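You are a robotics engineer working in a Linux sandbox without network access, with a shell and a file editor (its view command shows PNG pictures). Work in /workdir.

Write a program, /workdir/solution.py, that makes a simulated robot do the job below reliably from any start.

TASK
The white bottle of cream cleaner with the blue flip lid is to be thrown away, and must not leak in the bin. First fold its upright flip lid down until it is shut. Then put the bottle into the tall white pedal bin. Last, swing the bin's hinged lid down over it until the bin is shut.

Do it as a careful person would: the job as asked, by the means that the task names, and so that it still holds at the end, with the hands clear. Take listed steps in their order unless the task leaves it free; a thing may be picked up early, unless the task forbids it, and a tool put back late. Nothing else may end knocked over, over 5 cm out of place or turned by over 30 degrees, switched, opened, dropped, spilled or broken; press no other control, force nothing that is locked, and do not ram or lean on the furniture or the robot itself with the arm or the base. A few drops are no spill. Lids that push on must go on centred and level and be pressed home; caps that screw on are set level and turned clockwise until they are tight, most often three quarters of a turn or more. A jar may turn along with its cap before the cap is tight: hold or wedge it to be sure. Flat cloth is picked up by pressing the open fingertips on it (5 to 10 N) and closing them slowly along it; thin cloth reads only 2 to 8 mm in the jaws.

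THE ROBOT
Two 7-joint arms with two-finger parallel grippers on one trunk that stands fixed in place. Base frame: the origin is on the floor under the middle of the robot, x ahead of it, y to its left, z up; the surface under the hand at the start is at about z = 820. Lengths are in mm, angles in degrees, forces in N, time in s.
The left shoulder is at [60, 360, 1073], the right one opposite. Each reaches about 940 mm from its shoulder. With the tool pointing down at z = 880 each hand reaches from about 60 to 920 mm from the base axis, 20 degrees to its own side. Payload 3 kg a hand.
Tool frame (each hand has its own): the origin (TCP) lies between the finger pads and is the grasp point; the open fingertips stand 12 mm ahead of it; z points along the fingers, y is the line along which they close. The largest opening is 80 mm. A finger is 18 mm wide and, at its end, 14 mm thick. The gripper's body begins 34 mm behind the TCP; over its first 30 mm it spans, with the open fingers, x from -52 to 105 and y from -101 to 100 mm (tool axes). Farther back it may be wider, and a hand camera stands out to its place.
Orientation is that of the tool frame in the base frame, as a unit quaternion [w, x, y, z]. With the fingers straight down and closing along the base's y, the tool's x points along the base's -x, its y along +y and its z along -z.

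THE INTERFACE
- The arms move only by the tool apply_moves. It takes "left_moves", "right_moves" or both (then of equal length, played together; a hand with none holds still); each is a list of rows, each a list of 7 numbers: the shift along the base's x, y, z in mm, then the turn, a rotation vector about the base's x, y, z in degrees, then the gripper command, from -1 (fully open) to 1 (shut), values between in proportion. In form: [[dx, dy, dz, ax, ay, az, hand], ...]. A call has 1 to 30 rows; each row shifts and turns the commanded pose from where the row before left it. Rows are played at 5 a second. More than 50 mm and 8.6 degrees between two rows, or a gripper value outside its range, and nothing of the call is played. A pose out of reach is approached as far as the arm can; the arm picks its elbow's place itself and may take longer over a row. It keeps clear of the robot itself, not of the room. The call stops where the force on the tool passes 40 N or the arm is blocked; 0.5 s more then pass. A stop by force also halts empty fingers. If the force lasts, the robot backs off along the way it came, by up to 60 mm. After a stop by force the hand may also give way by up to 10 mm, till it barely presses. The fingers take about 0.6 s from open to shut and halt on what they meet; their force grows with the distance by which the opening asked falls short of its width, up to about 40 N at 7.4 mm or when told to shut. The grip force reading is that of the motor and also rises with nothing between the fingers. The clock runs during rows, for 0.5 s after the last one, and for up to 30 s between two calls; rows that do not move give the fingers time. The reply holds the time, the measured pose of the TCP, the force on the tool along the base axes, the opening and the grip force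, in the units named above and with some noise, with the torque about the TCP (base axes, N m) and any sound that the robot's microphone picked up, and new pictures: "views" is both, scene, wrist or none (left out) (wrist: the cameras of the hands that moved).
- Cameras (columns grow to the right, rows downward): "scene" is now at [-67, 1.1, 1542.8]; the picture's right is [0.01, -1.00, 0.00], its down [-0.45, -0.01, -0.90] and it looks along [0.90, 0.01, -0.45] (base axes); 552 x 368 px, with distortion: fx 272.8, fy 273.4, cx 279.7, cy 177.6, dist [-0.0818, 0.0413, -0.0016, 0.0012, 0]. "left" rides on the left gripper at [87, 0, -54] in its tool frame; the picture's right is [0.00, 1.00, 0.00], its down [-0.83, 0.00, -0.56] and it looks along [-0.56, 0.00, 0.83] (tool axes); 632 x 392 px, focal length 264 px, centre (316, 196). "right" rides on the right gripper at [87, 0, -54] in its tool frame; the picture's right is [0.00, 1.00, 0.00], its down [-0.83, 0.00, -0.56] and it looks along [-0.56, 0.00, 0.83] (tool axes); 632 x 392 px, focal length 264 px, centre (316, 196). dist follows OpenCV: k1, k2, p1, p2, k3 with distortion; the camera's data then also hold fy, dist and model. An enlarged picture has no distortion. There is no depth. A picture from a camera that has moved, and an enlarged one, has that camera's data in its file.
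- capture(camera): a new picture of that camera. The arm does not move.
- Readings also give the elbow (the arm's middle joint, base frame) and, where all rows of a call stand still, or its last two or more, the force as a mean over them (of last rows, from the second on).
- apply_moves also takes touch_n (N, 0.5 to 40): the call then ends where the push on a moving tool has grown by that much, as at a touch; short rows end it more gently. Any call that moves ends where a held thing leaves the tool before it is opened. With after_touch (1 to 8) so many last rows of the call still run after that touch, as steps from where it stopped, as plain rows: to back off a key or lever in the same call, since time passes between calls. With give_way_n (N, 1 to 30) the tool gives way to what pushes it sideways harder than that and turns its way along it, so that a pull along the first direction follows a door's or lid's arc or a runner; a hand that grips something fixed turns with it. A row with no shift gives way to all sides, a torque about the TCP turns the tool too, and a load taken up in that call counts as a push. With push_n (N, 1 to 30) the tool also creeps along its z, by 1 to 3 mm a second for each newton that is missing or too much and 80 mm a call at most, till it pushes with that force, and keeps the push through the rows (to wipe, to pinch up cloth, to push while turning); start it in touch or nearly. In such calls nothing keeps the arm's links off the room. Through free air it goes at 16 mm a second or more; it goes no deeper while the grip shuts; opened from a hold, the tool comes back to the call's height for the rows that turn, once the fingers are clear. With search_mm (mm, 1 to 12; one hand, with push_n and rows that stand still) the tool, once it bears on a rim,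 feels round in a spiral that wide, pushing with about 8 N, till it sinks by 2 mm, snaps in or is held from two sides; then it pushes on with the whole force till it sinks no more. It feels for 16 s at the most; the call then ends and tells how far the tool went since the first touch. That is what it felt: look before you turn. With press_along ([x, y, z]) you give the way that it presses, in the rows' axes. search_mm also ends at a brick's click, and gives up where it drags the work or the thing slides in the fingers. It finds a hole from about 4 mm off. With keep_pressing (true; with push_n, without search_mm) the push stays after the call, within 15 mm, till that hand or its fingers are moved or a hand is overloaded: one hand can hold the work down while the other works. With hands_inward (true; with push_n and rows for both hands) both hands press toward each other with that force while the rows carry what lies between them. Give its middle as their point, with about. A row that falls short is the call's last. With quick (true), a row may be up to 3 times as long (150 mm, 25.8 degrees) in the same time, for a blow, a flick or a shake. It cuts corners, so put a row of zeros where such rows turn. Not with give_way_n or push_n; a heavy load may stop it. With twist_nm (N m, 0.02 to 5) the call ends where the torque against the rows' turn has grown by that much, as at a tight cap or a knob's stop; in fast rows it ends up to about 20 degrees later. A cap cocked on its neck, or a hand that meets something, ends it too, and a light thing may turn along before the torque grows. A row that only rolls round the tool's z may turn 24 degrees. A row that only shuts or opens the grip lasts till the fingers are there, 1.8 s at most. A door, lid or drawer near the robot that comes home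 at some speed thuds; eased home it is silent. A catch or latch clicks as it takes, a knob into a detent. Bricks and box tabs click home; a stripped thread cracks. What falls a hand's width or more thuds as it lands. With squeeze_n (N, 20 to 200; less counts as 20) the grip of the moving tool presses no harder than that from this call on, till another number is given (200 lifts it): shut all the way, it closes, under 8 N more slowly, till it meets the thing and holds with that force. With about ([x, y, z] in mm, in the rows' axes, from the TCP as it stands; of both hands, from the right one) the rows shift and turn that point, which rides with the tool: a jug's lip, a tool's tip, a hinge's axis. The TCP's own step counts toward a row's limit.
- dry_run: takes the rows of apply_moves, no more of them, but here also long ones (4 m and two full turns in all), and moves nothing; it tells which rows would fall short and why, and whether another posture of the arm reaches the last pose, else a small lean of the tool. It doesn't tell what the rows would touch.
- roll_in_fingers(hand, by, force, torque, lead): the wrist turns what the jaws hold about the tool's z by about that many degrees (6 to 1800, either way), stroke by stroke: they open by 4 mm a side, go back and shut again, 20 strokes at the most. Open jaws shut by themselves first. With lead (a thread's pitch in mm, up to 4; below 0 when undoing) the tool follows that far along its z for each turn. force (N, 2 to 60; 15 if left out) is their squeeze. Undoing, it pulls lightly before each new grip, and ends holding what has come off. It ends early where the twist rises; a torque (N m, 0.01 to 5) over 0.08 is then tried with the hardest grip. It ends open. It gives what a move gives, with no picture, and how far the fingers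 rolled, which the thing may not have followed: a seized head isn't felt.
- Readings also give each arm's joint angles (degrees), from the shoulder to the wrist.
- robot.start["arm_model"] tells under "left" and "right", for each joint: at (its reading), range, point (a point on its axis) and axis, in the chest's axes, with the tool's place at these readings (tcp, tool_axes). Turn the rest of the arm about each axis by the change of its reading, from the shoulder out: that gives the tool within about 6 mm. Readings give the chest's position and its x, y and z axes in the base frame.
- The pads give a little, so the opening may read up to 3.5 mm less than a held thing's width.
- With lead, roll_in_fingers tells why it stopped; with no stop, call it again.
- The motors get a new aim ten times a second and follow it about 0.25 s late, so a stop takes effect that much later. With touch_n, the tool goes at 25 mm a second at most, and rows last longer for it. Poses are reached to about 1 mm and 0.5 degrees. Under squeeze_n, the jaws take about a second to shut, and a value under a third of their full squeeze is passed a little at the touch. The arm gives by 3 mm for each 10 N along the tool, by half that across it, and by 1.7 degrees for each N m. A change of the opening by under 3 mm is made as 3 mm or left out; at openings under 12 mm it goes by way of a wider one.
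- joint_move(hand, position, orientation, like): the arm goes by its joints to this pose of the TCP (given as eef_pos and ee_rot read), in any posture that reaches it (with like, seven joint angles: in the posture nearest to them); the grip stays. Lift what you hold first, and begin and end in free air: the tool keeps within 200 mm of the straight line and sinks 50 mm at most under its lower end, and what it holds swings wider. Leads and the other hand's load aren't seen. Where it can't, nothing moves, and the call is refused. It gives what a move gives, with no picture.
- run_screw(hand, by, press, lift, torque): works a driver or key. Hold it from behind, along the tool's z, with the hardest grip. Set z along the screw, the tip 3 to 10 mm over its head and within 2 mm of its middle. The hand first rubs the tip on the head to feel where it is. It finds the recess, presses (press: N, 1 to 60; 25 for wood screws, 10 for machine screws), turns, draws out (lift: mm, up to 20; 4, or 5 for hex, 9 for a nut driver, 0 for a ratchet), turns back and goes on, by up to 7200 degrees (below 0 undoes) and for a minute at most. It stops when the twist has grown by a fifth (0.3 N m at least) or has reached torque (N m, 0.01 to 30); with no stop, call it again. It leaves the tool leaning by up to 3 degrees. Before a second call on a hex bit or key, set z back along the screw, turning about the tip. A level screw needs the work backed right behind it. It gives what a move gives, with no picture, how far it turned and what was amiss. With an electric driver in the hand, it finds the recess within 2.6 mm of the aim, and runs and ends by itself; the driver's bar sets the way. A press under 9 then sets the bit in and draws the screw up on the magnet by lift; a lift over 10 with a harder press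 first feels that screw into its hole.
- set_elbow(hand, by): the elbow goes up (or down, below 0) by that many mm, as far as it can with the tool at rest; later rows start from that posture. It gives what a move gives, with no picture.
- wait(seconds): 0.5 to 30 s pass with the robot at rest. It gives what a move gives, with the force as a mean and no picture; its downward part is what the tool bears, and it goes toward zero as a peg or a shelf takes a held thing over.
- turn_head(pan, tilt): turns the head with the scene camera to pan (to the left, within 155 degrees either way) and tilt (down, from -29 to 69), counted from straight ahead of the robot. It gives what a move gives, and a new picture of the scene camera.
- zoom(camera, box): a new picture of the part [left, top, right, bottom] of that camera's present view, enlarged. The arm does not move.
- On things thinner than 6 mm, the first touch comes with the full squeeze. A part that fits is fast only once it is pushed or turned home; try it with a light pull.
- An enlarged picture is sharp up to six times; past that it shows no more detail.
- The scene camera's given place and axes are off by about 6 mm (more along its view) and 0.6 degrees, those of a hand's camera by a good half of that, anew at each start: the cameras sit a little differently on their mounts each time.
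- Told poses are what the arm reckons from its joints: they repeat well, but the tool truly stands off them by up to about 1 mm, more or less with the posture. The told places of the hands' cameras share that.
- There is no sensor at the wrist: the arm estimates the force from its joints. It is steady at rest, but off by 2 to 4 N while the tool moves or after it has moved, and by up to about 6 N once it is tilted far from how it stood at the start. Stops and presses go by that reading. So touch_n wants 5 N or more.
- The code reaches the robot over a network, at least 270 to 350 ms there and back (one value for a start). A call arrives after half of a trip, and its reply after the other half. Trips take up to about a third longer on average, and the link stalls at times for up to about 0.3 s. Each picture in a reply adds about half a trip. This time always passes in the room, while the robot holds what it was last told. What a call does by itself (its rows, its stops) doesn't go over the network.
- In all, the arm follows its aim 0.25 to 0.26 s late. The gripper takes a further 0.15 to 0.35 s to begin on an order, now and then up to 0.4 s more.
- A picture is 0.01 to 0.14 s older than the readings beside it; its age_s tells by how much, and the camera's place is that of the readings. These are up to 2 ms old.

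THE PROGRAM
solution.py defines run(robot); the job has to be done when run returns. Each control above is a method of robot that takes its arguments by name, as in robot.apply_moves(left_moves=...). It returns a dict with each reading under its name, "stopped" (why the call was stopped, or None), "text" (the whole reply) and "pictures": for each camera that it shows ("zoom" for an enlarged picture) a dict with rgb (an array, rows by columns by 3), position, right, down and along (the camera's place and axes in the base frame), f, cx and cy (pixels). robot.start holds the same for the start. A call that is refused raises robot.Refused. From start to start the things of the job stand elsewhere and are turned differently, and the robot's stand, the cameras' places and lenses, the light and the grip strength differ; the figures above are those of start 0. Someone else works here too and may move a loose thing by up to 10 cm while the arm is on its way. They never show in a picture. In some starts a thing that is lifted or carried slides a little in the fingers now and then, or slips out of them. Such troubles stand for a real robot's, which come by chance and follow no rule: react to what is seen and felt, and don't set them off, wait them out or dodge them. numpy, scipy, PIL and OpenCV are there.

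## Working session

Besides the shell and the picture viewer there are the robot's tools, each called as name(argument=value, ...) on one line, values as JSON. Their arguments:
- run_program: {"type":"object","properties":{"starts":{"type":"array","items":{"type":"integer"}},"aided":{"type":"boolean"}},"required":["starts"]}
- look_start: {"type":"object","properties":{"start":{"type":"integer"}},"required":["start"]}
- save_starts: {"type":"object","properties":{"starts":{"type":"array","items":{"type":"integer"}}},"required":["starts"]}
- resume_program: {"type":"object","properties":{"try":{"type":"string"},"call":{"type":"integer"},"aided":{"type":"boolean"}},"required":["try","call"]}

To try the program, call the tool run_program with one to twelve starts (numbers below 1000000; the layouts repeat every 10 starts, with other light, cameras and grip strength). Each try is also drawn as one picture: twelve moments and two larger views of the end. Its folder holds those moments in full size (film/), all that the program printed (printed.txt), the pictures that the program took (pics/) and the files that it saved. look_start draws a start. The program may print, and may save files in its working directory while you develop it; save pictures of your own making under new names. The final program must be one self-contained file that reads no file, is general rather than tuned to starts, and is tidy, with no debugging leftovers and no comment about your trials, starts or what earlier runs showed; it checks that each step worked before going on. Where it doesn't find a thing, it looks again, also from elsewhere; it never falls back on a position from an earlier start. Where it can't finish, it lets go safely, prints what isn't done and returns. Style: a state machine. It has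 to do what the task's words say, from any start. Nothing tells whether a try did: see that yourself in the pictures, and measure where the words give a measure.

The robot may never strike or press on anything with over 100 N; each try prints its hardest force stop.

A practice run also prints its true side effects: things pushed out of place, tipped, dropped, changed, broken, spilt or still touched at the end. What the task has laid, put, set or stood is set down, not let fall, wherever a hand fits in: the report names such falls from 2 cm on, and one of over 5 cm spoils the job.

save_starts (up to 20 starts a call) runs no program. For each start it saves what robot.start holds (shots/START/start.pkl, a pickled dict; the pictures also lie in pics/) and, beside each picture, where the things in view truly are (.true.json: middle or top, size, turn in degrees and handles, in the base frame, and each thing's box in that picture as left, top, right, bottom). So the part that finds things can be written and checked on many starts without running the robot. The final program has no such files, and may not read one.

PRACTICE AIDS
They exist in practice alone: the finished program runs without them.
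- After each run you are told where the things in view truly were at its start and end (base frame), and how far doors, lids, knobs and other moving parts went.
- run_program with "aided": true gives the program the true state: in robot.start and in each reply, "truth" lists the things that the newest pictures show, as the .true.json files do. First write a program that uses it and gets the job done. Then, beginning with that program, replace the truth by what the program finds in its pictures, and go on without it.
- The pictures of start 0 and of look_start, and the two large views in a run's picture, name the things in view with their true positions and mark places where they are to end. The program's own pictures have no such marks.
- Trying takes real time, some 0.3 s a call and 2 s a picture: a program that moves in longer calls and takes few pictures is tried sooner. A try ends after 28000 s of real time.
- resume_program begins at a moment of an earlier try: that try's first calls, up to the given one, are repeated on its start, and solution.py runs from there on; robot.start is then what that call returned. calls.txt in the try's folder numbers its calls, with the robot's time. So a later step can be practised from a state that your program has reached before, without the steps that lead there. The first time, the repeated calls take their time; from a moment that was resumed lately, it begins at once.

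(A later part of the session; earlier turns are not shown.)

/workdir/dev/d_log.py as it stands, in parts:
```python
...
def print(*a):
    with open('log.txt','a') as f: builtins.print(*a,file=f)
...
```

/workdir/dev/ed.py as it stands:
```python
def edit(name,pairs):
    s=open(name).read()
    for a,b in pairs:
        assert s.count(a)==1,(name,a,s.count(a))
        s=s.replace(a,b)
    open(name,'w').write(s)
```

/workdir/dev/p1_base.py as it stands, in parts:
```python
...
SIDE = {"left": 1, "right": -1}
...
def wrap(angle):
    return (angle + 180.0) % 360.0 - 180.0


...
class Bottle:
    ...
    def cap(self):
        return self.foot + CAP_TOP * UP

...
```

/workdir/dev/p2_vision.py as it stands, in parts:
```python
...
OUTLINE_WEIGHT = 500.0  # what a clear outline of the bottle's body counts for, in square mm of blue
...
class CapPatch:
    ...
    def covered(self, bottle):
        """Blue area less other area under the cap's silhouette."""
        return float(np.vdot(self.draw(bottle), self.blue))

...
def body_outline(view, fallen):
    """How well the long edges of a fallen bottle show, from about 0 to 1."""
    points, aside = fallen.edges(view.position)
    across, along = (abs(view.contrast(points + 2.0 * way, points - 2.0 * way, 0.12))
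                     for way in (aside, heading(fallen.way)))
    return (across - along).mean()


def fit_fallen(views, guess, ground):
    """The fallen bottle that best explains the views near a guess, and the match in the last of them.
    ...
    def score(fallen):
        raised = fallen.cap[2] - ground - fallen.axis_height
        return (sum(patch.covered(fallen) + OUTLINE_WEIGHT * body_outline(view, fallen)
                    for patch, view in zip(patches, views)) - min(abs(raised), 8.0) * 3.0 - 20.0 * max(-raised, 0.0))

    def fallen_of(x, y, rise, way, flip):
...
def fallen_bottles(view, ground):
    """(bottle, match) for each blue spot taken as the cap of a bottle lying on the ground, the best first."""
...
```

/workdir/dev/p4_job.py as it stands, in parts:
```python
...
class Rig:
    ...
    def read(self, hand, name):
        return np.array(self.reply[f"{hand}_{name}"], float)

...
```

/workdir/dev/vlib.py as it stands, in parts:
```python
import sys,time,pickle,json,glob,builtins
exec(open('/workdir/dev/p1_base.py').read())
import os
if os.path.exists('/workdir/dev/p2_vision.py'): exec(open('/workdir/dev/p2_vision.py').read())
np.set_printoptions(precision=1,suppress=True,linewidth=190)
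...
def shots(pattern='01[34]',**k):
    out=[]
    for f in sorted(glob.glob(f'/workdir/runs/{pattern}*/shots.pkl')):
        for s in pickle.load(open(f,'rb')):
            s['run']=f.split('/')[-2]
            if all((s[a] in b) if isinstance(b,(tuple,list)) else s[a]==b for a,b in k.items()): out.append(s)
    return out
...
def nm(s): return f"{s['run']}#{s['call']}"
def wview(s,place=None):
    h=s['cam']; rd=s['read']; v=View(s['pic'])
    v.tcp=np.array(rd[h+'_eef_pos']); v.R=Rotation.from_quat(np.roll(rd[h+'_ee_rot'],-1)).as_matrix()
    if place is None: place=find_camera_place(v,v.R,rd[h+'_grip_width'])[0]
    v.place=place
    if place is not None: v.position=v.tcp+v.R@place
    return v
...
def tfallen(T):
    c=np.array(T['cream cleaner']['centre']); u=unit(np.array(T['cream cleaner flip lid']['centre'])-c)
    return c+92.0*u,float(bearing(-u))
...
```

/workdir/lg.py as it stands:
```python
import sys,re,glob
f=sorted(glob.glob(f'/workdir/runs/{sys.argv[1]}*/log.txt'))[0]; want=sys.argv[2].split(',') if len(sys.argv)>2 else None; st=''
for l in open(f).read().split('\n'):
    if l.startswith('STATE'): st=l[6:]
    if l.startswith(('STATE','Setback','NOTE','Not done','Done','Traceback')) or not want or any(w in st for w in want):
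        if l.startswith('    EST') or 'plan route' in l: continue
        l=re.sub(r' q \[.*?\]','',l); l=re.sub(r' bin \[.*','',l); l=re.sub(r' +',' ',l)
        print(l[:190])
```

```bash
cd /workdir; python3 lg.py 035 fallen,stand,drag | cut -c1-170; for r in 41 44 55 46; do python3 - <<E
import re
L=open('/workdir/runs/026_start$r/log.txt').read().split('\n')
T=[l for l in L if 'TRUTH' in l]; print($r,T[-1][:120])
E
done
```

```text
NOTE resumed from /workdir/runs/029_start220/shots.pkl
STATE draw_back
STATE find_bin
STATE look_into_bin
STATE find_bottle
STATE find_fallen
 plan view_of right cost 15.3 fault 0.0 t 0.1 start:51 [10, 2, 15, 380]
 #32 [115.6] right 11r p [ 599.6 -90.1 1105.8] F [-0.6, 2.1, 0.9] w 79.2 0.2 
 #33 capture {'camera': 'right'}
STATE measure_fallen
 plan view_of right cost 16.0 fault 0.0 t 0.1 start:50 [-6, -3, -4, 285]
 #34 [119.3] right 4r p [ 491.5 -10.7 1019.5] F [-2.7, -0.1, 1.2] w 79.2 0.0 
 #35 capture {'camera': 'right'}
NOTE fallen err [ 0.9 -0.2 -0. ] z 843 way 0.5 roll 0.0 flip 0 0.0
STATE stand_bottle_up
 plan stand_up right cost 33.8 fault 0.3 t 1.4 start:16 reach:4 lift:19 lower:150 leave:167 [0, 4, -3, 1, -1, 8, 5, 5]
 plan stand_up left cost 39.3 fault 0.2 t 1.4 start:15 reach:4 lift:16 lower:101 leave:111 [1, 5, 7, 1, 2, -8, -8, 12]
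 #36 [127.4] right 19r p [574.1 -29. 989.9] F [-0.5, 1.1, -0.1] w 79.2 0.1 
 #37 capture {'camera': 'right'}
NOTE fallen err [ 0.3 -0.1 0.1] z 843 way 0.6 roll 0.0 flip 0 0.0
 plan stand_up right cost 31.8 fault 0.0 t 1.3 start:15 reach:4 lift:18 lower:156 leave:170 [0, 5, 1, 1, 0, -1, -1, 1]
 #38 [130.4] right 1r p [573.6 -29.6 989.6] F [-1.0, 1.1, -0.3] w 79.2 0.0 
 #39 [137.2] right 9r p [573.6 -29.4 839.8] F [-0.8, 1.0, 2.6] w 79.2 0.0 
 #40 [139.8] right 1r p [573.7 -29.5 839.9] F [-0.9, 1.1, 2.6] w 39.1 24.1 
 #41 [145.4] right 24r p [ 663.4 -200.8 1045.3] F [1.7, 0.9, -5.5] w 39.1 23.7 
 TRUTH bottle [668.0, -209.0, 951.0] tilt 5 flip -0.0
 #42 [146.6] right 2r p [ 661.8 -201.9 1023.2] F [-0.6, 0.4, -3.0] w 39.1 23.1 
 TRUTH bottle [666.0, -210.0, 929.0] tilt 5 flip -0.0
 #43 [148.5] right 7r p [ 662.3 -201.9 1017.9] F [-0.3, 0.9, -4.3] w 39.1 23.0 stopped in row 5 (right hand): the force on the tool changed by as much as was a
 TRUTH bottle [667.0, -210.0, 924.0] tilt 5 flip -0.0
 #44 [150.4] right 1r p [ 662.5 -201.9 1017.9] F [-0.5, 1.1, -0.5] w 79.6 0.2 
 TRUTH bottle [668.0, -214.0, 923.0] tilt 2 flip -0.0
 #45 [152.1] right 4r p [ 661.4 -201.3 1119. ] F [-1.2, 2.1, 1.5] w 79.6 0.1 
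 TRUTH bottle [671.0, -217.0, 923.0] tilt 0 flip -0.0
 #46 capture {'camera': 'right'}
 #47 [158.5] right 21r p [ 300. -430. 1300.8] F [0.6, 2.0, 0.1] w 79.6 0.2 
STATE find_bottle
NOTE halt [671.0, -217.0, 923.0] 0 flip -0.0
Not done: the flip lid is not shut; the bottle is not in the bin; the bin is not shut
41         TRUTH bottle [825.0, -166.0, 843.0] tilt 90 flip 0.0 bin [742.0, 44.0] -176.0 lid 94.0
44         TRUTH bottle [723.0, 66.0, 843.0] tilt 90 flip 0.0 bin [670.0, 237.0] -96.0 lid 94.0
55         TRUTH bottle [676.0, 28.0, 852.0] tilt 85 flip 0.0 bin [700.0, 190.0] -90.0 lid 94.0
46         TRUTH bottle [656.0, -223.0, 843.0] tilt 90 flip 0.0 bin [680.0, 86.0] -11.0 lid 94.0
```

resume_program(try="026_start41", call=49, aided=true)

```text
start 41: the program ran to its end; ended at 372 s after 135 calls; force stops 0; side effects: tumbler was pushed out of place; picture: runs/036_start41/film.png
truly, at the start (base frame, mm): cream cleaner flip lid middle [744.0, -149.0, 1046.0], turned to 100.0 degrees (shut 0.0, open 150.0); cream cleaner middle [718.0, -158.0, 923.0], turned -72.0 degrees; pedal bin middle [742.0, 44.0, 992.0], turned -176.0 degrees; pedal bin lid middle [752.0, -104.0, 1294.0], turned to 94.0 degrees (shut 0.0, open 94.0)
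truly, at the end (base frame, mm): cream cleaner flip lid middle [657.0, -403.0, 1030.0], turned to -0.0 degrees (shut 0.0, open 150.0); cream cleaner middle [657.0, -403.0, 923.0], turned -66.0 degrees; pedal bin middle [742.0, 44.0, 992.0], turned -176.0 degrees; pedal bin lid middle [752.0, -104.0, 1294.0], turned to 94.0 degrees (shut 0.0, open 94.0)
truly, parts that move: cream cleaner flip lid turns from 0 (shut) to 150 (open) degrees: 100 at the start, -0 to 100 on the way, -0 at the end; pedal bin lid turns from 0 (shut) to 94 (open) degrees: 94 at the start, 94 to 94 on the way, 94 at the end; kitchen scale tare button slides from 0 (shut) to 2 (open) mm: -0 at the start, -0 to -0 on the way, -0 at the end; pedal turns from 0 (shut) to 6 (open) degrees: -0 at the start, -0 to -0 on the way, -0 at the end; top drawer of the left unit slides from 0 (shut) to 635 (open) mm: 0 at the start, 0 to 0 on the way, 0 at the end; second drawer of the left unit slides from 0 (shut) to 635 (open) mm: 0 at the start, 0 to 0 on the way, 0 at the end; third drawer of the left unit slides from 0 (shut) to 635 (open) mm: 0 at the start, 0 to 0 on the way, 0 at the end
```

resume_program(try="026_start44", call=55, aided=true)

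```text
start 44: the program ran to its end; ended at 257 s after 56 calls; force stops 0; side effects: none; picture: runs/037_start44/film.png
truly, at the start (base frame, mm): cream cleaner flip lid middle [716.0, -317.0, 1046.0], turned to 100.0 degrees (shut 0.0, open 150.0); cream cleaner middle [727.0, -292.0, 923.0], turned 156.0 degrees; pedal bin middle [670.0, 237.0, 992.0], turned -96.0 degrees; pedal bin lid middle [817.0, 221.0, 1294.0], turned to 94.0 degrees (shut 0.0, open 94.0)
truly, at the end (base frame, mm): cream cleaner flip lid middle [566.0, -142.0, 1030.0], turned to -0.0 degrees (shut 0.0, open 150.0); cream cleaner middle [566.0, -142.0, 923.0], turned 132.0 degrees; pedal bin middle [670.0, 237.0, 992.0], turned -96.0 degrees; pedal bin lid middle [817.0, 221.0, 1294.0], turned to 94.0 degrees (shut 0.0, open 94.0)
truly, parts that move: cream cleaner flip lid turns from 0 (shut) to 150 (open) degrees: 100 at the start, -0 to 100 on the way, -0 at the end; pedal bin lid turns from 0 (shut) to 94 (open) degrees: 94 at the start, 94 to 94 on the way, 94 at the end; kitchen scale tare button slides from 0 (shut) to 2 (open) mm: -0 at the start, -0 to -0 on the way, -0 at the end; top drawer of the left unit slides from 0 (shut) to 635 (open) mm: 0 at the start, 0 to 0 on the way, 0 at the end; pedal turns from 0 (shut) to 6 (open) degrees: -0 at the start, -0 to -0 on the way, -0 at the end; rice cooker heat dial turns from 210 (shut) to 0 (open) degrees: 210 at the start, 210 to 210 on the way, 210 at the end; right double base unit door turns from 0 (shut) to 82 (open) degrees: 0 at the start, 0 to 0 on the way, 0 at the end
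```

resume_program(try="026_start55", call=40, aided=true)

```text
start 55: the program ran to its end; ended at 295 s after 87 calls; force stops 1, the hardest at 40 N; side effects: none; picture: runs/038_start55/film.png
truly, at the start (base frame, mm): cream cleaner flip lid middle [495.0, -189.0, 1046.0], turned to 100.0 degrees (shut 0.0, open 150.0); cream cleaner middle [519.0, -177.0, 923.0], turned 116.0 degrees; pedal bin middle [700.0, 190.0, 992.0], turned -90.0 degrees; pedal bin lid middle [848.0, 190.0, 1294.0], turned to 94.0 degrees (shut 0.0, open 94.0)
truly, at the end (base frame, mm): cream cleaner flip lid middle [496.0, -100.0, 1030.0], turned to -0.0 degrees (shut 0.0, open 150.0); cream cleaner middle [496.0, -101.0, 923.0], turned 116.0 degrees; pedal bin middle [700.0, 190.0, 992.0], turned -90.0 degrees; pedal bin lid middle [848.0, 190.0, 1294.0], turned to 94.0 degrees (shut 0.0, open 94.0)
truly, parts that move: cream cleaner flip lid turns from 0 (shut) to 150 (open) degrees: 100 at the start, -0 to 100 on the way, -0 at the end; pedal bin lid turns from 0 (shut) to 94 (open) degrees: 94 at the start, 94 to 94 on the way, 94 at the end; kitchen scale tare button slides from 0 (shut) to 2 (open) mm: -0 at the start, -0 to -0 on the way, -0 at the end; pedal turns from 0 (shut) to 6 (open) degrees: -0 at the start, -0 to -0 on the way, -0 at the end; rice cooker heat dial turns from 210 (shut) to 0 (open) degrees: 210 at the start, 210 to 210 on the way, 210 at the end; top drawer of the left unit slides from 0 (shut) to 635 (open) mm: 0 at the start, 0 to 0 on the way, 0 at the end; right double base unit door turns from 0 (shut) to 82 (open) degrees: 0 at the start, 0 to 0 on the way, 0 at the end
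```

resume_program(try="026_start46", call=40, aided=true)

```text
start 46: the program ran to its end; ended at 153 s after 46 calls; force stops 0; side effects: none; picture: runs/039_start46/film.png
truly, at the start (base frame, mm): cream cleaner flip lid middle [717.0, -219.0, 1046.0], turned to 100.0 degrees (shut 0.0, open 150.0); cream cleaner middle [696.0, -202.0, 923.0], turned -129.0 degrees; pedal bin middle [680.0, 86.0, 992.0], turned -11.0 degrees; pedal bin lid middle [707.0, 231.0, 1294.0], turned to 94.0 degrees (shut 0.0, open 94.0)
truly, at the end (base frame, mm): cream cleaner flip lid middle [640.0, -163.0, 1030.0], turned to -0.0 degrees (shut 0.0, open 150.0); cream cleaner middle [640.0, -163.0, 923.0], turned 15.0 degrees; pedal bin middle [680.0, 86.0, 992.0], turned -11.0 degrees; pedal bin lid middle [707.0, 231.0, 1294.0], turned to 94.0 degrees (shut 0.0, open 94.0)
truly, parts that move: cream cleaner flip lid turns from 0 (shut) to 150 (open) degrees: 100 at the start, -0 to 100 on the way, -0 at the end; pedal bin lid turns from 0 (shut) to 94 (open) degrees: 94 at the start, 94 to 94 on the way, 94 at the end; pedal turns from 0 (shut) to 6 (open) degrees: -0 at the start, -0 to -0 on the way, -0 at the end; top drawer of the left unit slides from 0 (shut) to 635 (open) mm: 0 at the start, 0 to 0 on the way, 0 at the end; kitchen scale tare button slides from 0 (shut) to 2 (open) mm: -0 at the start, -0 to -0 on the way, -0 at the end; second drawer of the left unit slides from 0 (shut) to 635 (open) mm: 0 at the start, 0 to 0 on the way, 0 at the end
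```

```bash
cd /workdir; for r in 036 038; do python3 lg.py $r fallen,stand,drag | grep -v "capture\|view_of\|STATE get_clear\|STATE find_bin\|STATE look_into\|STATE find_bottle" | cut -c1-150 | head -70; done; grep -h "NOTE fallen" runs/03[79]*/log.txt
```

```text
NOTE resumed from /workdir/runs/026_start41/shots.pkl
STATE draw_back
STATE find_fallen
 #29 [161.3] right 10r p [ 649. -245.9 1101.1] F [-1.7, -1.4, 2.0] w 80.0 0.0 
STATE measure_fallen
 #31 [168.8] right 22r p [ 873.3 -270.9 1095.6] F [-1.3, -1.8, 0.3] w 80.0 0.0 
NOTE fallen err [-0.3 -2.2 3.6] z 843 way -0.3 roll 180.0 flip 0 0.0
STATE stand_bottle_up
 plan stand_up right cost 122.2 fault 533.4 t 1.7 start:-56 reach:-54 lift:-55 lower:47 leave:38 [-1, -12, -18, 1, -35, -35, -292, 22]
 plan stand_up left cost 151.5 fault 1267.3 t 1.7 start:-22 reach:-60 lift:-58 lower:-61 leave:74 [0, -10, -1, 1, -31, -250, 300, -51]
STATE drag_bottle_clear
 plan drag right cost 18.6 fault 0.0 t 0.9 start:25 reach:29 press:55 drag:68 leave:98 [107, -4, -27, -90, -197]
 #33 [175.9] right 6r p [ 825.3 -166.5 1002.6] F [-1.3, -3.0, 1.2] w 80.0 0.0 
NOTE fallen err [-0.7 -1.7 2.8] z 843 way -0.2 roll 180.0 flip 0 0.0
 plan drag right cost 16.9 fault 0.0 t 0.9 start:25 reach:30 press:55 drag:68 leave:98 [107, -4, -27, -81, -179]
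 #35 [178.7] right 1r p [ 825.3 -166.5 1002.3] F [-1.5, -3.0, 1.0] w 80.0 0.0 
 #36 [180.6] right 1r p [ 825.3 -166.4 1002.2] F [-1.5, -3.1, 0.9] w 0.0 23.0 
 #37 [182.4] right 5r p [ 825.5 -166.3 912.8] F [-0.4, -2.5, 0.7] w 0.0 23.1 
 #38 [186.0] right 17r p [ 825.5 -166.5 881.6] F [-1.7, -0.4, 2.3] w 0.0 23.2 stopped in row 14 (right hand): the force on the tool changed by as much
 #39 [191.3] right 22r p [ 746.1 -344.1 881.4] F [1.4, 3.0, 13.3] w 0.0 23.5 
 TRUTH bottle [745.0, -342.0, 843.0] tilt 90 flip 0.0
 #40 [193.2] right 5r p [ 743.6 -346.8 1002.6] F [0.0, -1.8, 1.9] w 0.0 23.7 
 #41 [194.9] right 1r p [ 743.6 -346.8 1002.5] F [-0.2, -2.0, 2.5] w 79.5 0.1 
STATE find_fallen
 #42 [197.2] right 6r p [ 763. -277.5 1098.2] F [-1.3, -1.3, 1.1] w 79.5 0.1 
STATE measure_fallen
 #44 [206.1] right 29r p [ 749.7 -262.6 1031.3] F [-0.6, -1.8, 0.3] w 79.5 0.1 
NOTE fallen err [-0.8 0.2 3.7] z 843 way 0.1 roll 0.0 flip 0 0.0
STATE stand_bottle_up
 plan stand_up right cost 5.4 fault 0.0 t 1.5 start:27 reach:32 lift:55 lower:148 leave:148 [-1, -3, 0, 1, 2, 10, -7, 5]
 #46 [211.9] right 14r p [ 824.3 -294.7 994.2] F [-0.7, -1.1, 2.0] w 79.5 0.0 
NOTE fallen err [-0.4 -0.8 3.1] z 843 way -0.0 roll 0.0 flip 0 0.0
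 plan stand_up right cost 3.0 fault 0.0 t 1.5 start:26 reach:31 lift:54 lower:145 leave:143 [-1, -1, 0, 1, 1, 13, 1, 4]
 #48 [215.2] right 1r p [ 824.3 -295.3 994.5] F [-0.6, -1.2, 2.5] w 79.5 0.1 
 #49 [222.1] right 7r p [ 824.3 -295.7 844.1] F [-1.3, -1.2, 1.9] w 79.5 0.1 
 #50 [224.4] right 1r p [ 824.2 -295.8 843.4] F [-1.1, -1.5, 2.0] w 39.4 22.9 
 #51 [226.6] right 24r p [ 803. -307.9 934.9] F [-1.6, -0.3, 1.0] w 26.2 0.1 stopped in row 7 (right hand): the held thing left the tool; the commande
 TRUTH bottle [744.0, -345.0, 843.0] tilt 90 flip 0.0
Setback in stand_bottle_up: stopped in row 7 (right hand): the held thing left the tool; the commanded pose is now the measured one
STATE find_fallen
 #79 [265.7] right 10r p [ 649.4 -237.9 1102.1] F [-0.2, -0.5, 1.6] w 80.0 0.0 
STATE measure_fallen
 #81 [272.4] right 16r p [ 811.9 -318.6 1023.2] F [-0.8, -2.5, 1.4] w 80.0 0.1 
NOTE fallen err [1.4 0.1 0.8] z 843 way -0.3 roll 0.0 flip 0 0.0
STATE stand_bottle_up
 plan stand_up right cost 4.6 fault 0.0 t 1.5 start:24 reach:29 lift:52 lower:146 leave:142 [0, -1, 1, 1, 1, 15, 1, -6]
 #83 [277.6] right 10r p [ 825.1 -299.1 990.6] F [-0.6, -0.3, 1.9] w 80.0 0.1 
NOTE fallen err [0.6 0.2 2. ] z 843 way -0.1 roll 0.0 flip 0 0.0
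 plan stand_up right cost 3.0 fault 0.0 t 1.3 start:25 reach:30 lift:53 lower:149 leave:145 [0, -1, 0, 1, 1, 15, -1, 2]
 #85 [280.7] right 1r p [ 824.1 -299.3 991.8] F [-0.2, -0.6, 2.2] w 80.0 0.0 
 #86 [287.6] right 7r p [ 824.1 -299.3 841.9] F [-1.9, -1.4, 2.7] w 80.0 0.0 
 #87 [290.1] right 1r p [ 824.2 -299.1 841.8] F [-1.1, -0.8, 2.8] w 39.4 21.6 
 TRUTH bottle [744.0, -345.0, 843.0] tilt 90 flip 0.0
 #88 [291.8] right 24r p [ 815.5 -304.5 901.5] F [-0.1, -1.7, -0.1] w 24.2 0.3 stopped in row 5 (right hand): the held thing left the tool; the comman
 TRUTH bottle [741.0, -347.0, 843.0] tilt 90 flip 0.0
Setback in stand_bottle_up: stopped in row 5 (right hand): the held thing left the tool; the commanded pose is now the measured one
STATE find_fallen
 #116 [330.3] right 10r p [ 643.4 -244.8 1099.9] F [0.8, -1.2, 0.2] w 79.5 0.1 
STATE measure_fallen
 #118 [336.4] right 14r p [ 796.5 -316.5 1023.2] F [-2.1, -2.2, 0.6] w 79.5 0.1 
NOTE fallen err [0.5 0.1 1.7] z 843 way -0.8 roll 180.0 flip 0 0.0
STATE stand_bottle_up
 plan stand_up right cost 4.3 fault 0.0 t 1.4 start:25 reach:30 lift:53 lower:154 leave:151 [-1, 1, -1, 1, 2, 14, -1, 3]
 #120 [341.0] right 7r p [ 820.9 -301.7 992.9] F [-2.4, -1.7, 1.7] w 79.5 0.0 
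NOTE fallen err [0.4 0.1 2.1] z 843 way -0.8 roll 180.0 flip 0 0.0
 plan stand_up right cost 3.2 fault 0.0 t 1.3 start:25 reach:30 lift:53 lower:152 leave:149 [-1, 1, 0, 1, 2, 14, -1, 5]
 #122 [344.2] right 1r p [ 820.8 -301.8 992.7] F [-0.8, -1.3, 1.3] w 79.5 0.0 
 #123 [351.1] right 7r p [ 820.7 -301.8 843.1] F [-1.3, -1.7, 1.4] w 79.5 0.0 
 #124 [353.5] right 1r p [ 820.8 -301.9 843.2] F [-1.1, -1.8, 1.3] w 39.4 23.5 
 TRUTH bottle [741.0, -346.0, 843.0] tilt 90 flip 0.0
NOTE resumed from /workdir/runs/026_start55/shots.pkl
STATE draw_back
STATE find_fallen
 #22 [115.2] right 11r p [ 535.4 -41. 1105.7] F [-0.9, -0.9, -0.9] w 79.6 0.0 
STATE measure_fallen
 #24 [120.0] right 11r p [ 300.9 -430. 1300.6] F [0.0, 0.7, -1.1] w 79.6 0.0 
 #25 [125.8] left 19r p [ 720. -52.9 1039.4] F [0.5, 0.7, 0.8] w 80.0 0.1 
NOTE fallen err [ 0.3 2.6 -0.8] z 860 way 1.7 roll 0.0 flip 0 0.0
STATE stand_bottle_up
 plan stand_up left cost 74.4 fault 129.1 t 1.8 start:-23 reach:-45 lift:-44 lower:13 leave:127 [0, -10, -2, 1, -3, -24, -209, 27]
 plan stand_up right cost 74.8 fault 89.4 t 1.8 start:-21 reach:-21 lift:-30 lower:16 leave:142 [-1, -12, -9, 1, 3, -43, -184, -21]
STATE drag_bottle_clear
 plan drag left cost 57.9 fault 0.0 t 0.9 start:11 reach:16 press:16 drag:36 leave:76 [51, 23, -24, -30, -51]
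 plan drag right cost 24.7 fault 0.0 t 0.9 start:23 reach:23 press:23 drag:42 leave:110 [68, 14, -30, -80, -107]
 #27 [137.3] left 18r p [ 299.3 429.8 1300.3] F [0.8, -0.1, 0.4] w 80.0 0.0 
 #28 [141.9] right 15r p [ 679.1 28. 1015.4] F [-2.2, 0.2, -1.1] w 79.6 0.0 
NOTE fallen err [-0.6 1.2 1.2] z 860 way 1.3 roll 0.0 flip 0 0.0
 plan drag right cost 20.2 fault 0.0 t 0.9 start:24 reach:24 press:24 drag:48 leave:112 [67, 14, -30, -78, -114]
 #30 [144.8] right 1r p [ 678.3 26.6 1016.6] F [-1.5, 0.4, -0.4] w 79.6 0.0 
 #31 [146.8] right 1r p [ 678.2 26.7 1016.8] F [-1.5, 0.0, -0.6] w 0.0 27.7 
 #32 [148.8] right 5r p [678.5 26.7 926.7] F [-2.0, 1.3, 0.5] w 0.0 27.8 
 #33 [152.9] right 17r p [678.1 27.4 893.2] F [-1.2, -0.3, 0.0] w 0.0 27.8 stopped in row 16 (right hand): the force on the tool changed by as much as
 #34 [156.9] right 16r p [599.9 -86. 839.9] F [-0.9, 2.6, -0.7] w 0.0 27.7 
 TRUTH bottle [641.0, 17.0, 850.0] tilt 86 flip 0.1
 #35 [158.8] right 5r p [599.7 -86.7 969.3] F [-1.9, 1.9, -2.2] w 0.0 28.2 
 TRUTH bottle [641.0, 16.0, 850.0] tilt 86 flip 0.1
 #36 [160.6] right 1r p [599.7 -86.5 969.9] F [-1.7, 1.9, -2.1] w 80.0 0.1 
STATE find_fallen
 #37 [163.3] right 8r p [ 654.8 -99.9 1105.3] F [0.0, 0.4, 0.4] w 80.0 0.0 
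STATE measure_fallen
 #39 [167.6] right 11r p [ 299.1 -430.3 1299.6] F [0.5, 0.6, -0.8] w 80.0 0.0 
 #40 [172.2] left 15r p [ 556.5 -8.8 1064.4] F [-0.3, 1.8, 1.2] w 80.0 0.1 
NOTE fallen err [-1.5 1.2 0.3] z 856 way 1.4 roll 0.0 flip 0 0.1
STATE stand_bottle_up
 plan stand_up left cost 71.0 fault 124.7 t 1.7 start:-20 reach:-44 lift:-43 lower:22 leave:39 [0, -4, 1, 1, -10, 31, -65, 32]
 plan stand_up right cost 79.7 fault 84.3 t 1.7 start:-19 reach:-19 lift:-29 lower:35 leave:135 [1, -10, 3, 1, -17, 52, -184, -10]
STATE drag_bottle_clear
 plan drag left cost 20.1 fault 0.0 t 0.9 start:23 reach:23 press:23 drag:45 leave:106 [-68, 24, 21, -44, -85]
 #42 [180.9] left 8r p [ 641.1 16.4 1011.8] F [0.9, 0.6, 0.1] w 80.0 0.0 
NOTE fallen err [-0.4 1.3 0.8] z 856 way 0.3 roll 0.0 flip 0 0.1
 plan drag left cost 19.2 fault 0.0 t 0.8 start:23 reach:23 press:23 drag:45 leave:107 [-67, 24, 22, -45, -86]
 #44 [183.6] left 1r p [ 641.9 18.2 1012.1] F [0.3, 0.2, 1.6] w 80.0 0.1 
 #45 [185.7] left 1r p [ 641.8 18. 1012.4] F [0.3, 0.2, 1.6] w 0.0 28.5 
 #46 [187.5] left 5r p [641.2 17.2 922.7] F [-0.7, 1.2, 0.7] w 0.0 28.0 
 #47 [191.3] left 17r p [641.8 17.5 891.6] F [-0.3, 1.1, 2.4] w 0.0 27.9 stopped in row 15 (left hand): the force on the tool changed by as much as wa
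 #48 [192.9] left 11r p [632.9 1.2 885.5] F [-0.9, 0.6, 1.6] w 10.1 0.3 stopped in row 4 (left hand): the force on the tool passed its limit at 40 N (
 TRUTH bottle [635.0, 17.0, 843.0] tilt 90 flip 0.0
 #49 [194.7] left 5r p [ 632.7 1.2 1015.7] F [-1.4, 0.5, 1.0] w 0.0 0.0 
 TRUTH bottle [635.0, 16.0, 843.0] tilt 90 flip 0.0
 #50 [196.4] left 1r p [ 632.8 1.2 1015.6] F [-0.6, 0.3, 0.6] w 80.0 0.1 
STATE find_fallen
 #51 [201.7] left 17r p [ 298.6 431.1 1300.6] F [-0.4, -0.5, 0.4] w 80.0 0.0 
 #52 [204.7] right 11r p [ 636.7 -79.2 1104.6] F [-0.7, -0.6, -0.2] w 80.0 0.1 
STATE measure_fallen
 #54 [209.6] right 11r p [ 300.7 -429.4 1299.3] F [-0.4, 0.7, -0.7] w 80.0 0.0 
 #55 [212.8] left 11r p [ 531.6 51.8 1038.9] F [-0.2, 1.2, 1.7] w 80.0 0.1 
NOTE fallen err [0.8 2.4 0. ] z 843 way -0.1 roll 0.0 flip 0 0.0
STATE stand_bottle_up
 plan stand_up left cost 67.1 fault 85.1 t 1.7 start:-19 reach:-20 lift:-28 lower:38 leave:70 [-1, 1, 1, 1, -12, 12, -51, 16]
 plan stand_up right cost 73.6 fault 84.8 t 1.7 start:-19 reach:-19 lift:-28 lower:37 leave:168 [0, 1, 0, 1, -10, -12, -209, -46]
STATE drag_bottle_clear
 plan drag left cost 16.6 fault 0.0 t 0.9 start:25 reach:25 press:25 drag:44 leave:44 [43, 4, -19, -42, -90]
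 #57 [219.9] left 6r p [637.8 20.7 997.9] F [-0.3, 0.8, 0.5] w 80.0 0.0 
NOTE fallen err [ 1.2 1.9 -1.2] z 843 way -0.1 roll 0.0 flip 0 0.0
 plan drag left cost 15.2 fault 0.0 t 0.8 start:24 reach:24 press:24 drag:46 leave:43 [42, 4, -18, -40, -88]
 #59 [222.7] left 1r p [638.6 20. 996.9] F [-1.0, 0.4, 1.1] w 80.0 0.0 
 #60 [224.3] left 1r p [638.3 19.5 996.8] F [0.2, 0.9, 0.2] w 0.0 27.7 
 #61 [226.3] left 5r p [638. 19.2 906.9] F [0.1, 0.9, 0.8] w 0.0 27.5 
 #62 [229.8] left 17r p [638.1 20. 880.2] F [0.6, 0.8, 0.8] w 0.0 27.8 stopped in row 13 (left hand): the force on the tool changed by as much as was 
 #63 [232.9] left 11r p [599.3 -68.2 880.3] F [2.6, 5.3, 16.6] w 0.0 27.8 
NOTE fallen err [-0.5  0.   1.3] z 843 way 0.3 roll 180.0 flip 0 0.0
NOTE fallen err [-0.7 -0.2  1.9] z 843 way 0.5 roll 180.0 flip 0 0.0
NOTE fallen err [ 0.4 -0.2  2. ] z 843 way 0.2 roll 0.0 flip 0 0.1
NOTE fallen err [ 0.5 -0.4  1.1] z 843 way 0.2 roll 0.0 flip 0 0.1
NOTE fallen err [ 1.9  0.  -0. ] z 843 way 0.3 roll 0.0 flip 0 0.0
NOTE fallen err [1.2 0.7 1.6] z 843 way 0.3 roll 0.0 flip 0 0.0
```

View /workdir/runs/036_start41/film.png

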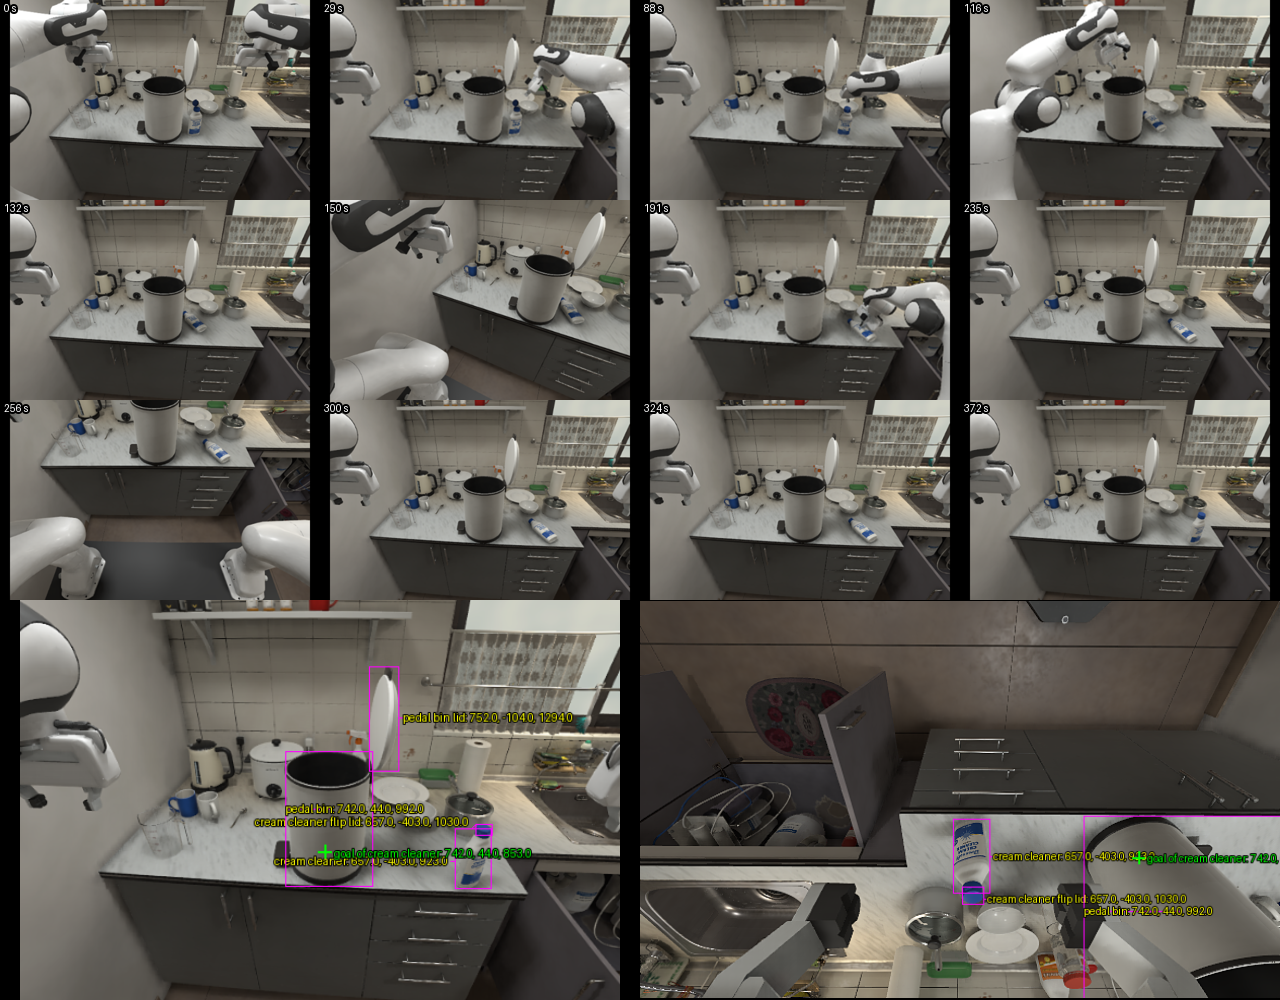

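```bash
cd /workdir/dev; cat > /tmp/ed1.py <<'E'
import sys; sys.path.insert(0,'/workdir/dev')
from ed import edit
edit('p2_vision.py',[
('''        raised = fallen.cap[2] - ground - fallen.axis_height
        return (sum(patch.covered(fallen) + OUTLINE_WEIGHT * body_outline(view, fallen)
                    for patch, view in zip(patches, views)) - min(abs(raised), 8.0) * 3.0 - 20.0 * max(-raised, 0.0))
''','''        raised = fallen.cap[2] - ground - fallen.axis_height
        return sum(patch.covered(fallen) + OUTLINE_WEIGHT * body_outline(view, fallen) - 12.0 * abs(min(raised, 6.0))
                   for patch, view in zip(patches, views))
''')])
E
python3 /tmp/ed1.py
cat > e28.py <<'E'
exec(open('/workdir/dev/vlib.py').read())
S=[s for p in sys.argv[1:] for s in shots(p) if s['cam'] in SIDE and s['truth']['cream cleaner']['tilt']>45 and s['state'] in ('find_fallen','measure_fallen','stand_bottle_up','drag_bottle_clear')]
V=[]
for s in S:
    v=wview(s); cap,way=tfallen(s['truth'])
    if s['state']=='find_fallen':
        F=fallen_bottles(v,820.); V=[v]; f=F[0][0] if F else None; continue
    V.append(v); f,m=fit_fallen(V,f,820.)
    if len(V)>2: print(nm(s),len(V),'z%.0f'%cap[2],f.cap-cap,'%.1f m%.2f'%(wrap(f.way-way),m))
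E
python3 e28.py '03[5-9]'; ./mk.sh p1_base.py p2_vision.py p3_plan.py p4_job.py d_log.py
```

```text
035_start220#37 3 z843 [-0.   0.2  0.2] 0.3 m0.90
036_start41#34 3 z843 [0.3 0.3 0.3] 0.1 m0.90
036_start41#47 3 z843 [ 0.  -0.2  0.6] -0.8 m0.88
036_start41#84 3 z843 [1.4 0.2 0. ] 0.2 m0.88
036_start41#121 3 z843 [ 1. -0.  0.] -0.4 m0.90
037_start44#28 3 z843 [-0.3  0.3  0.4] 0.4 m0.89
037_start44#42 3 z843 [ 0.9 -0.3  0. ] 0.0 m0.90
038_start55#29 3 z860 [-0.8  1.8  1.1] 1.3 m0.92
038_start55#43 3 z856 [ 0.3  1.4 -0.6] 0.3 m0.85
038_start55#58 3 z843 [ 0.3  1.4 -0.2] -0.1 m0.86
038_start55#72 3 z843 [ 0.1 -0.5  0. ] 0.3 m0.89
039_start46#32 3 z843 [1.2 0.8 0. ] 0.4 m0.90
```

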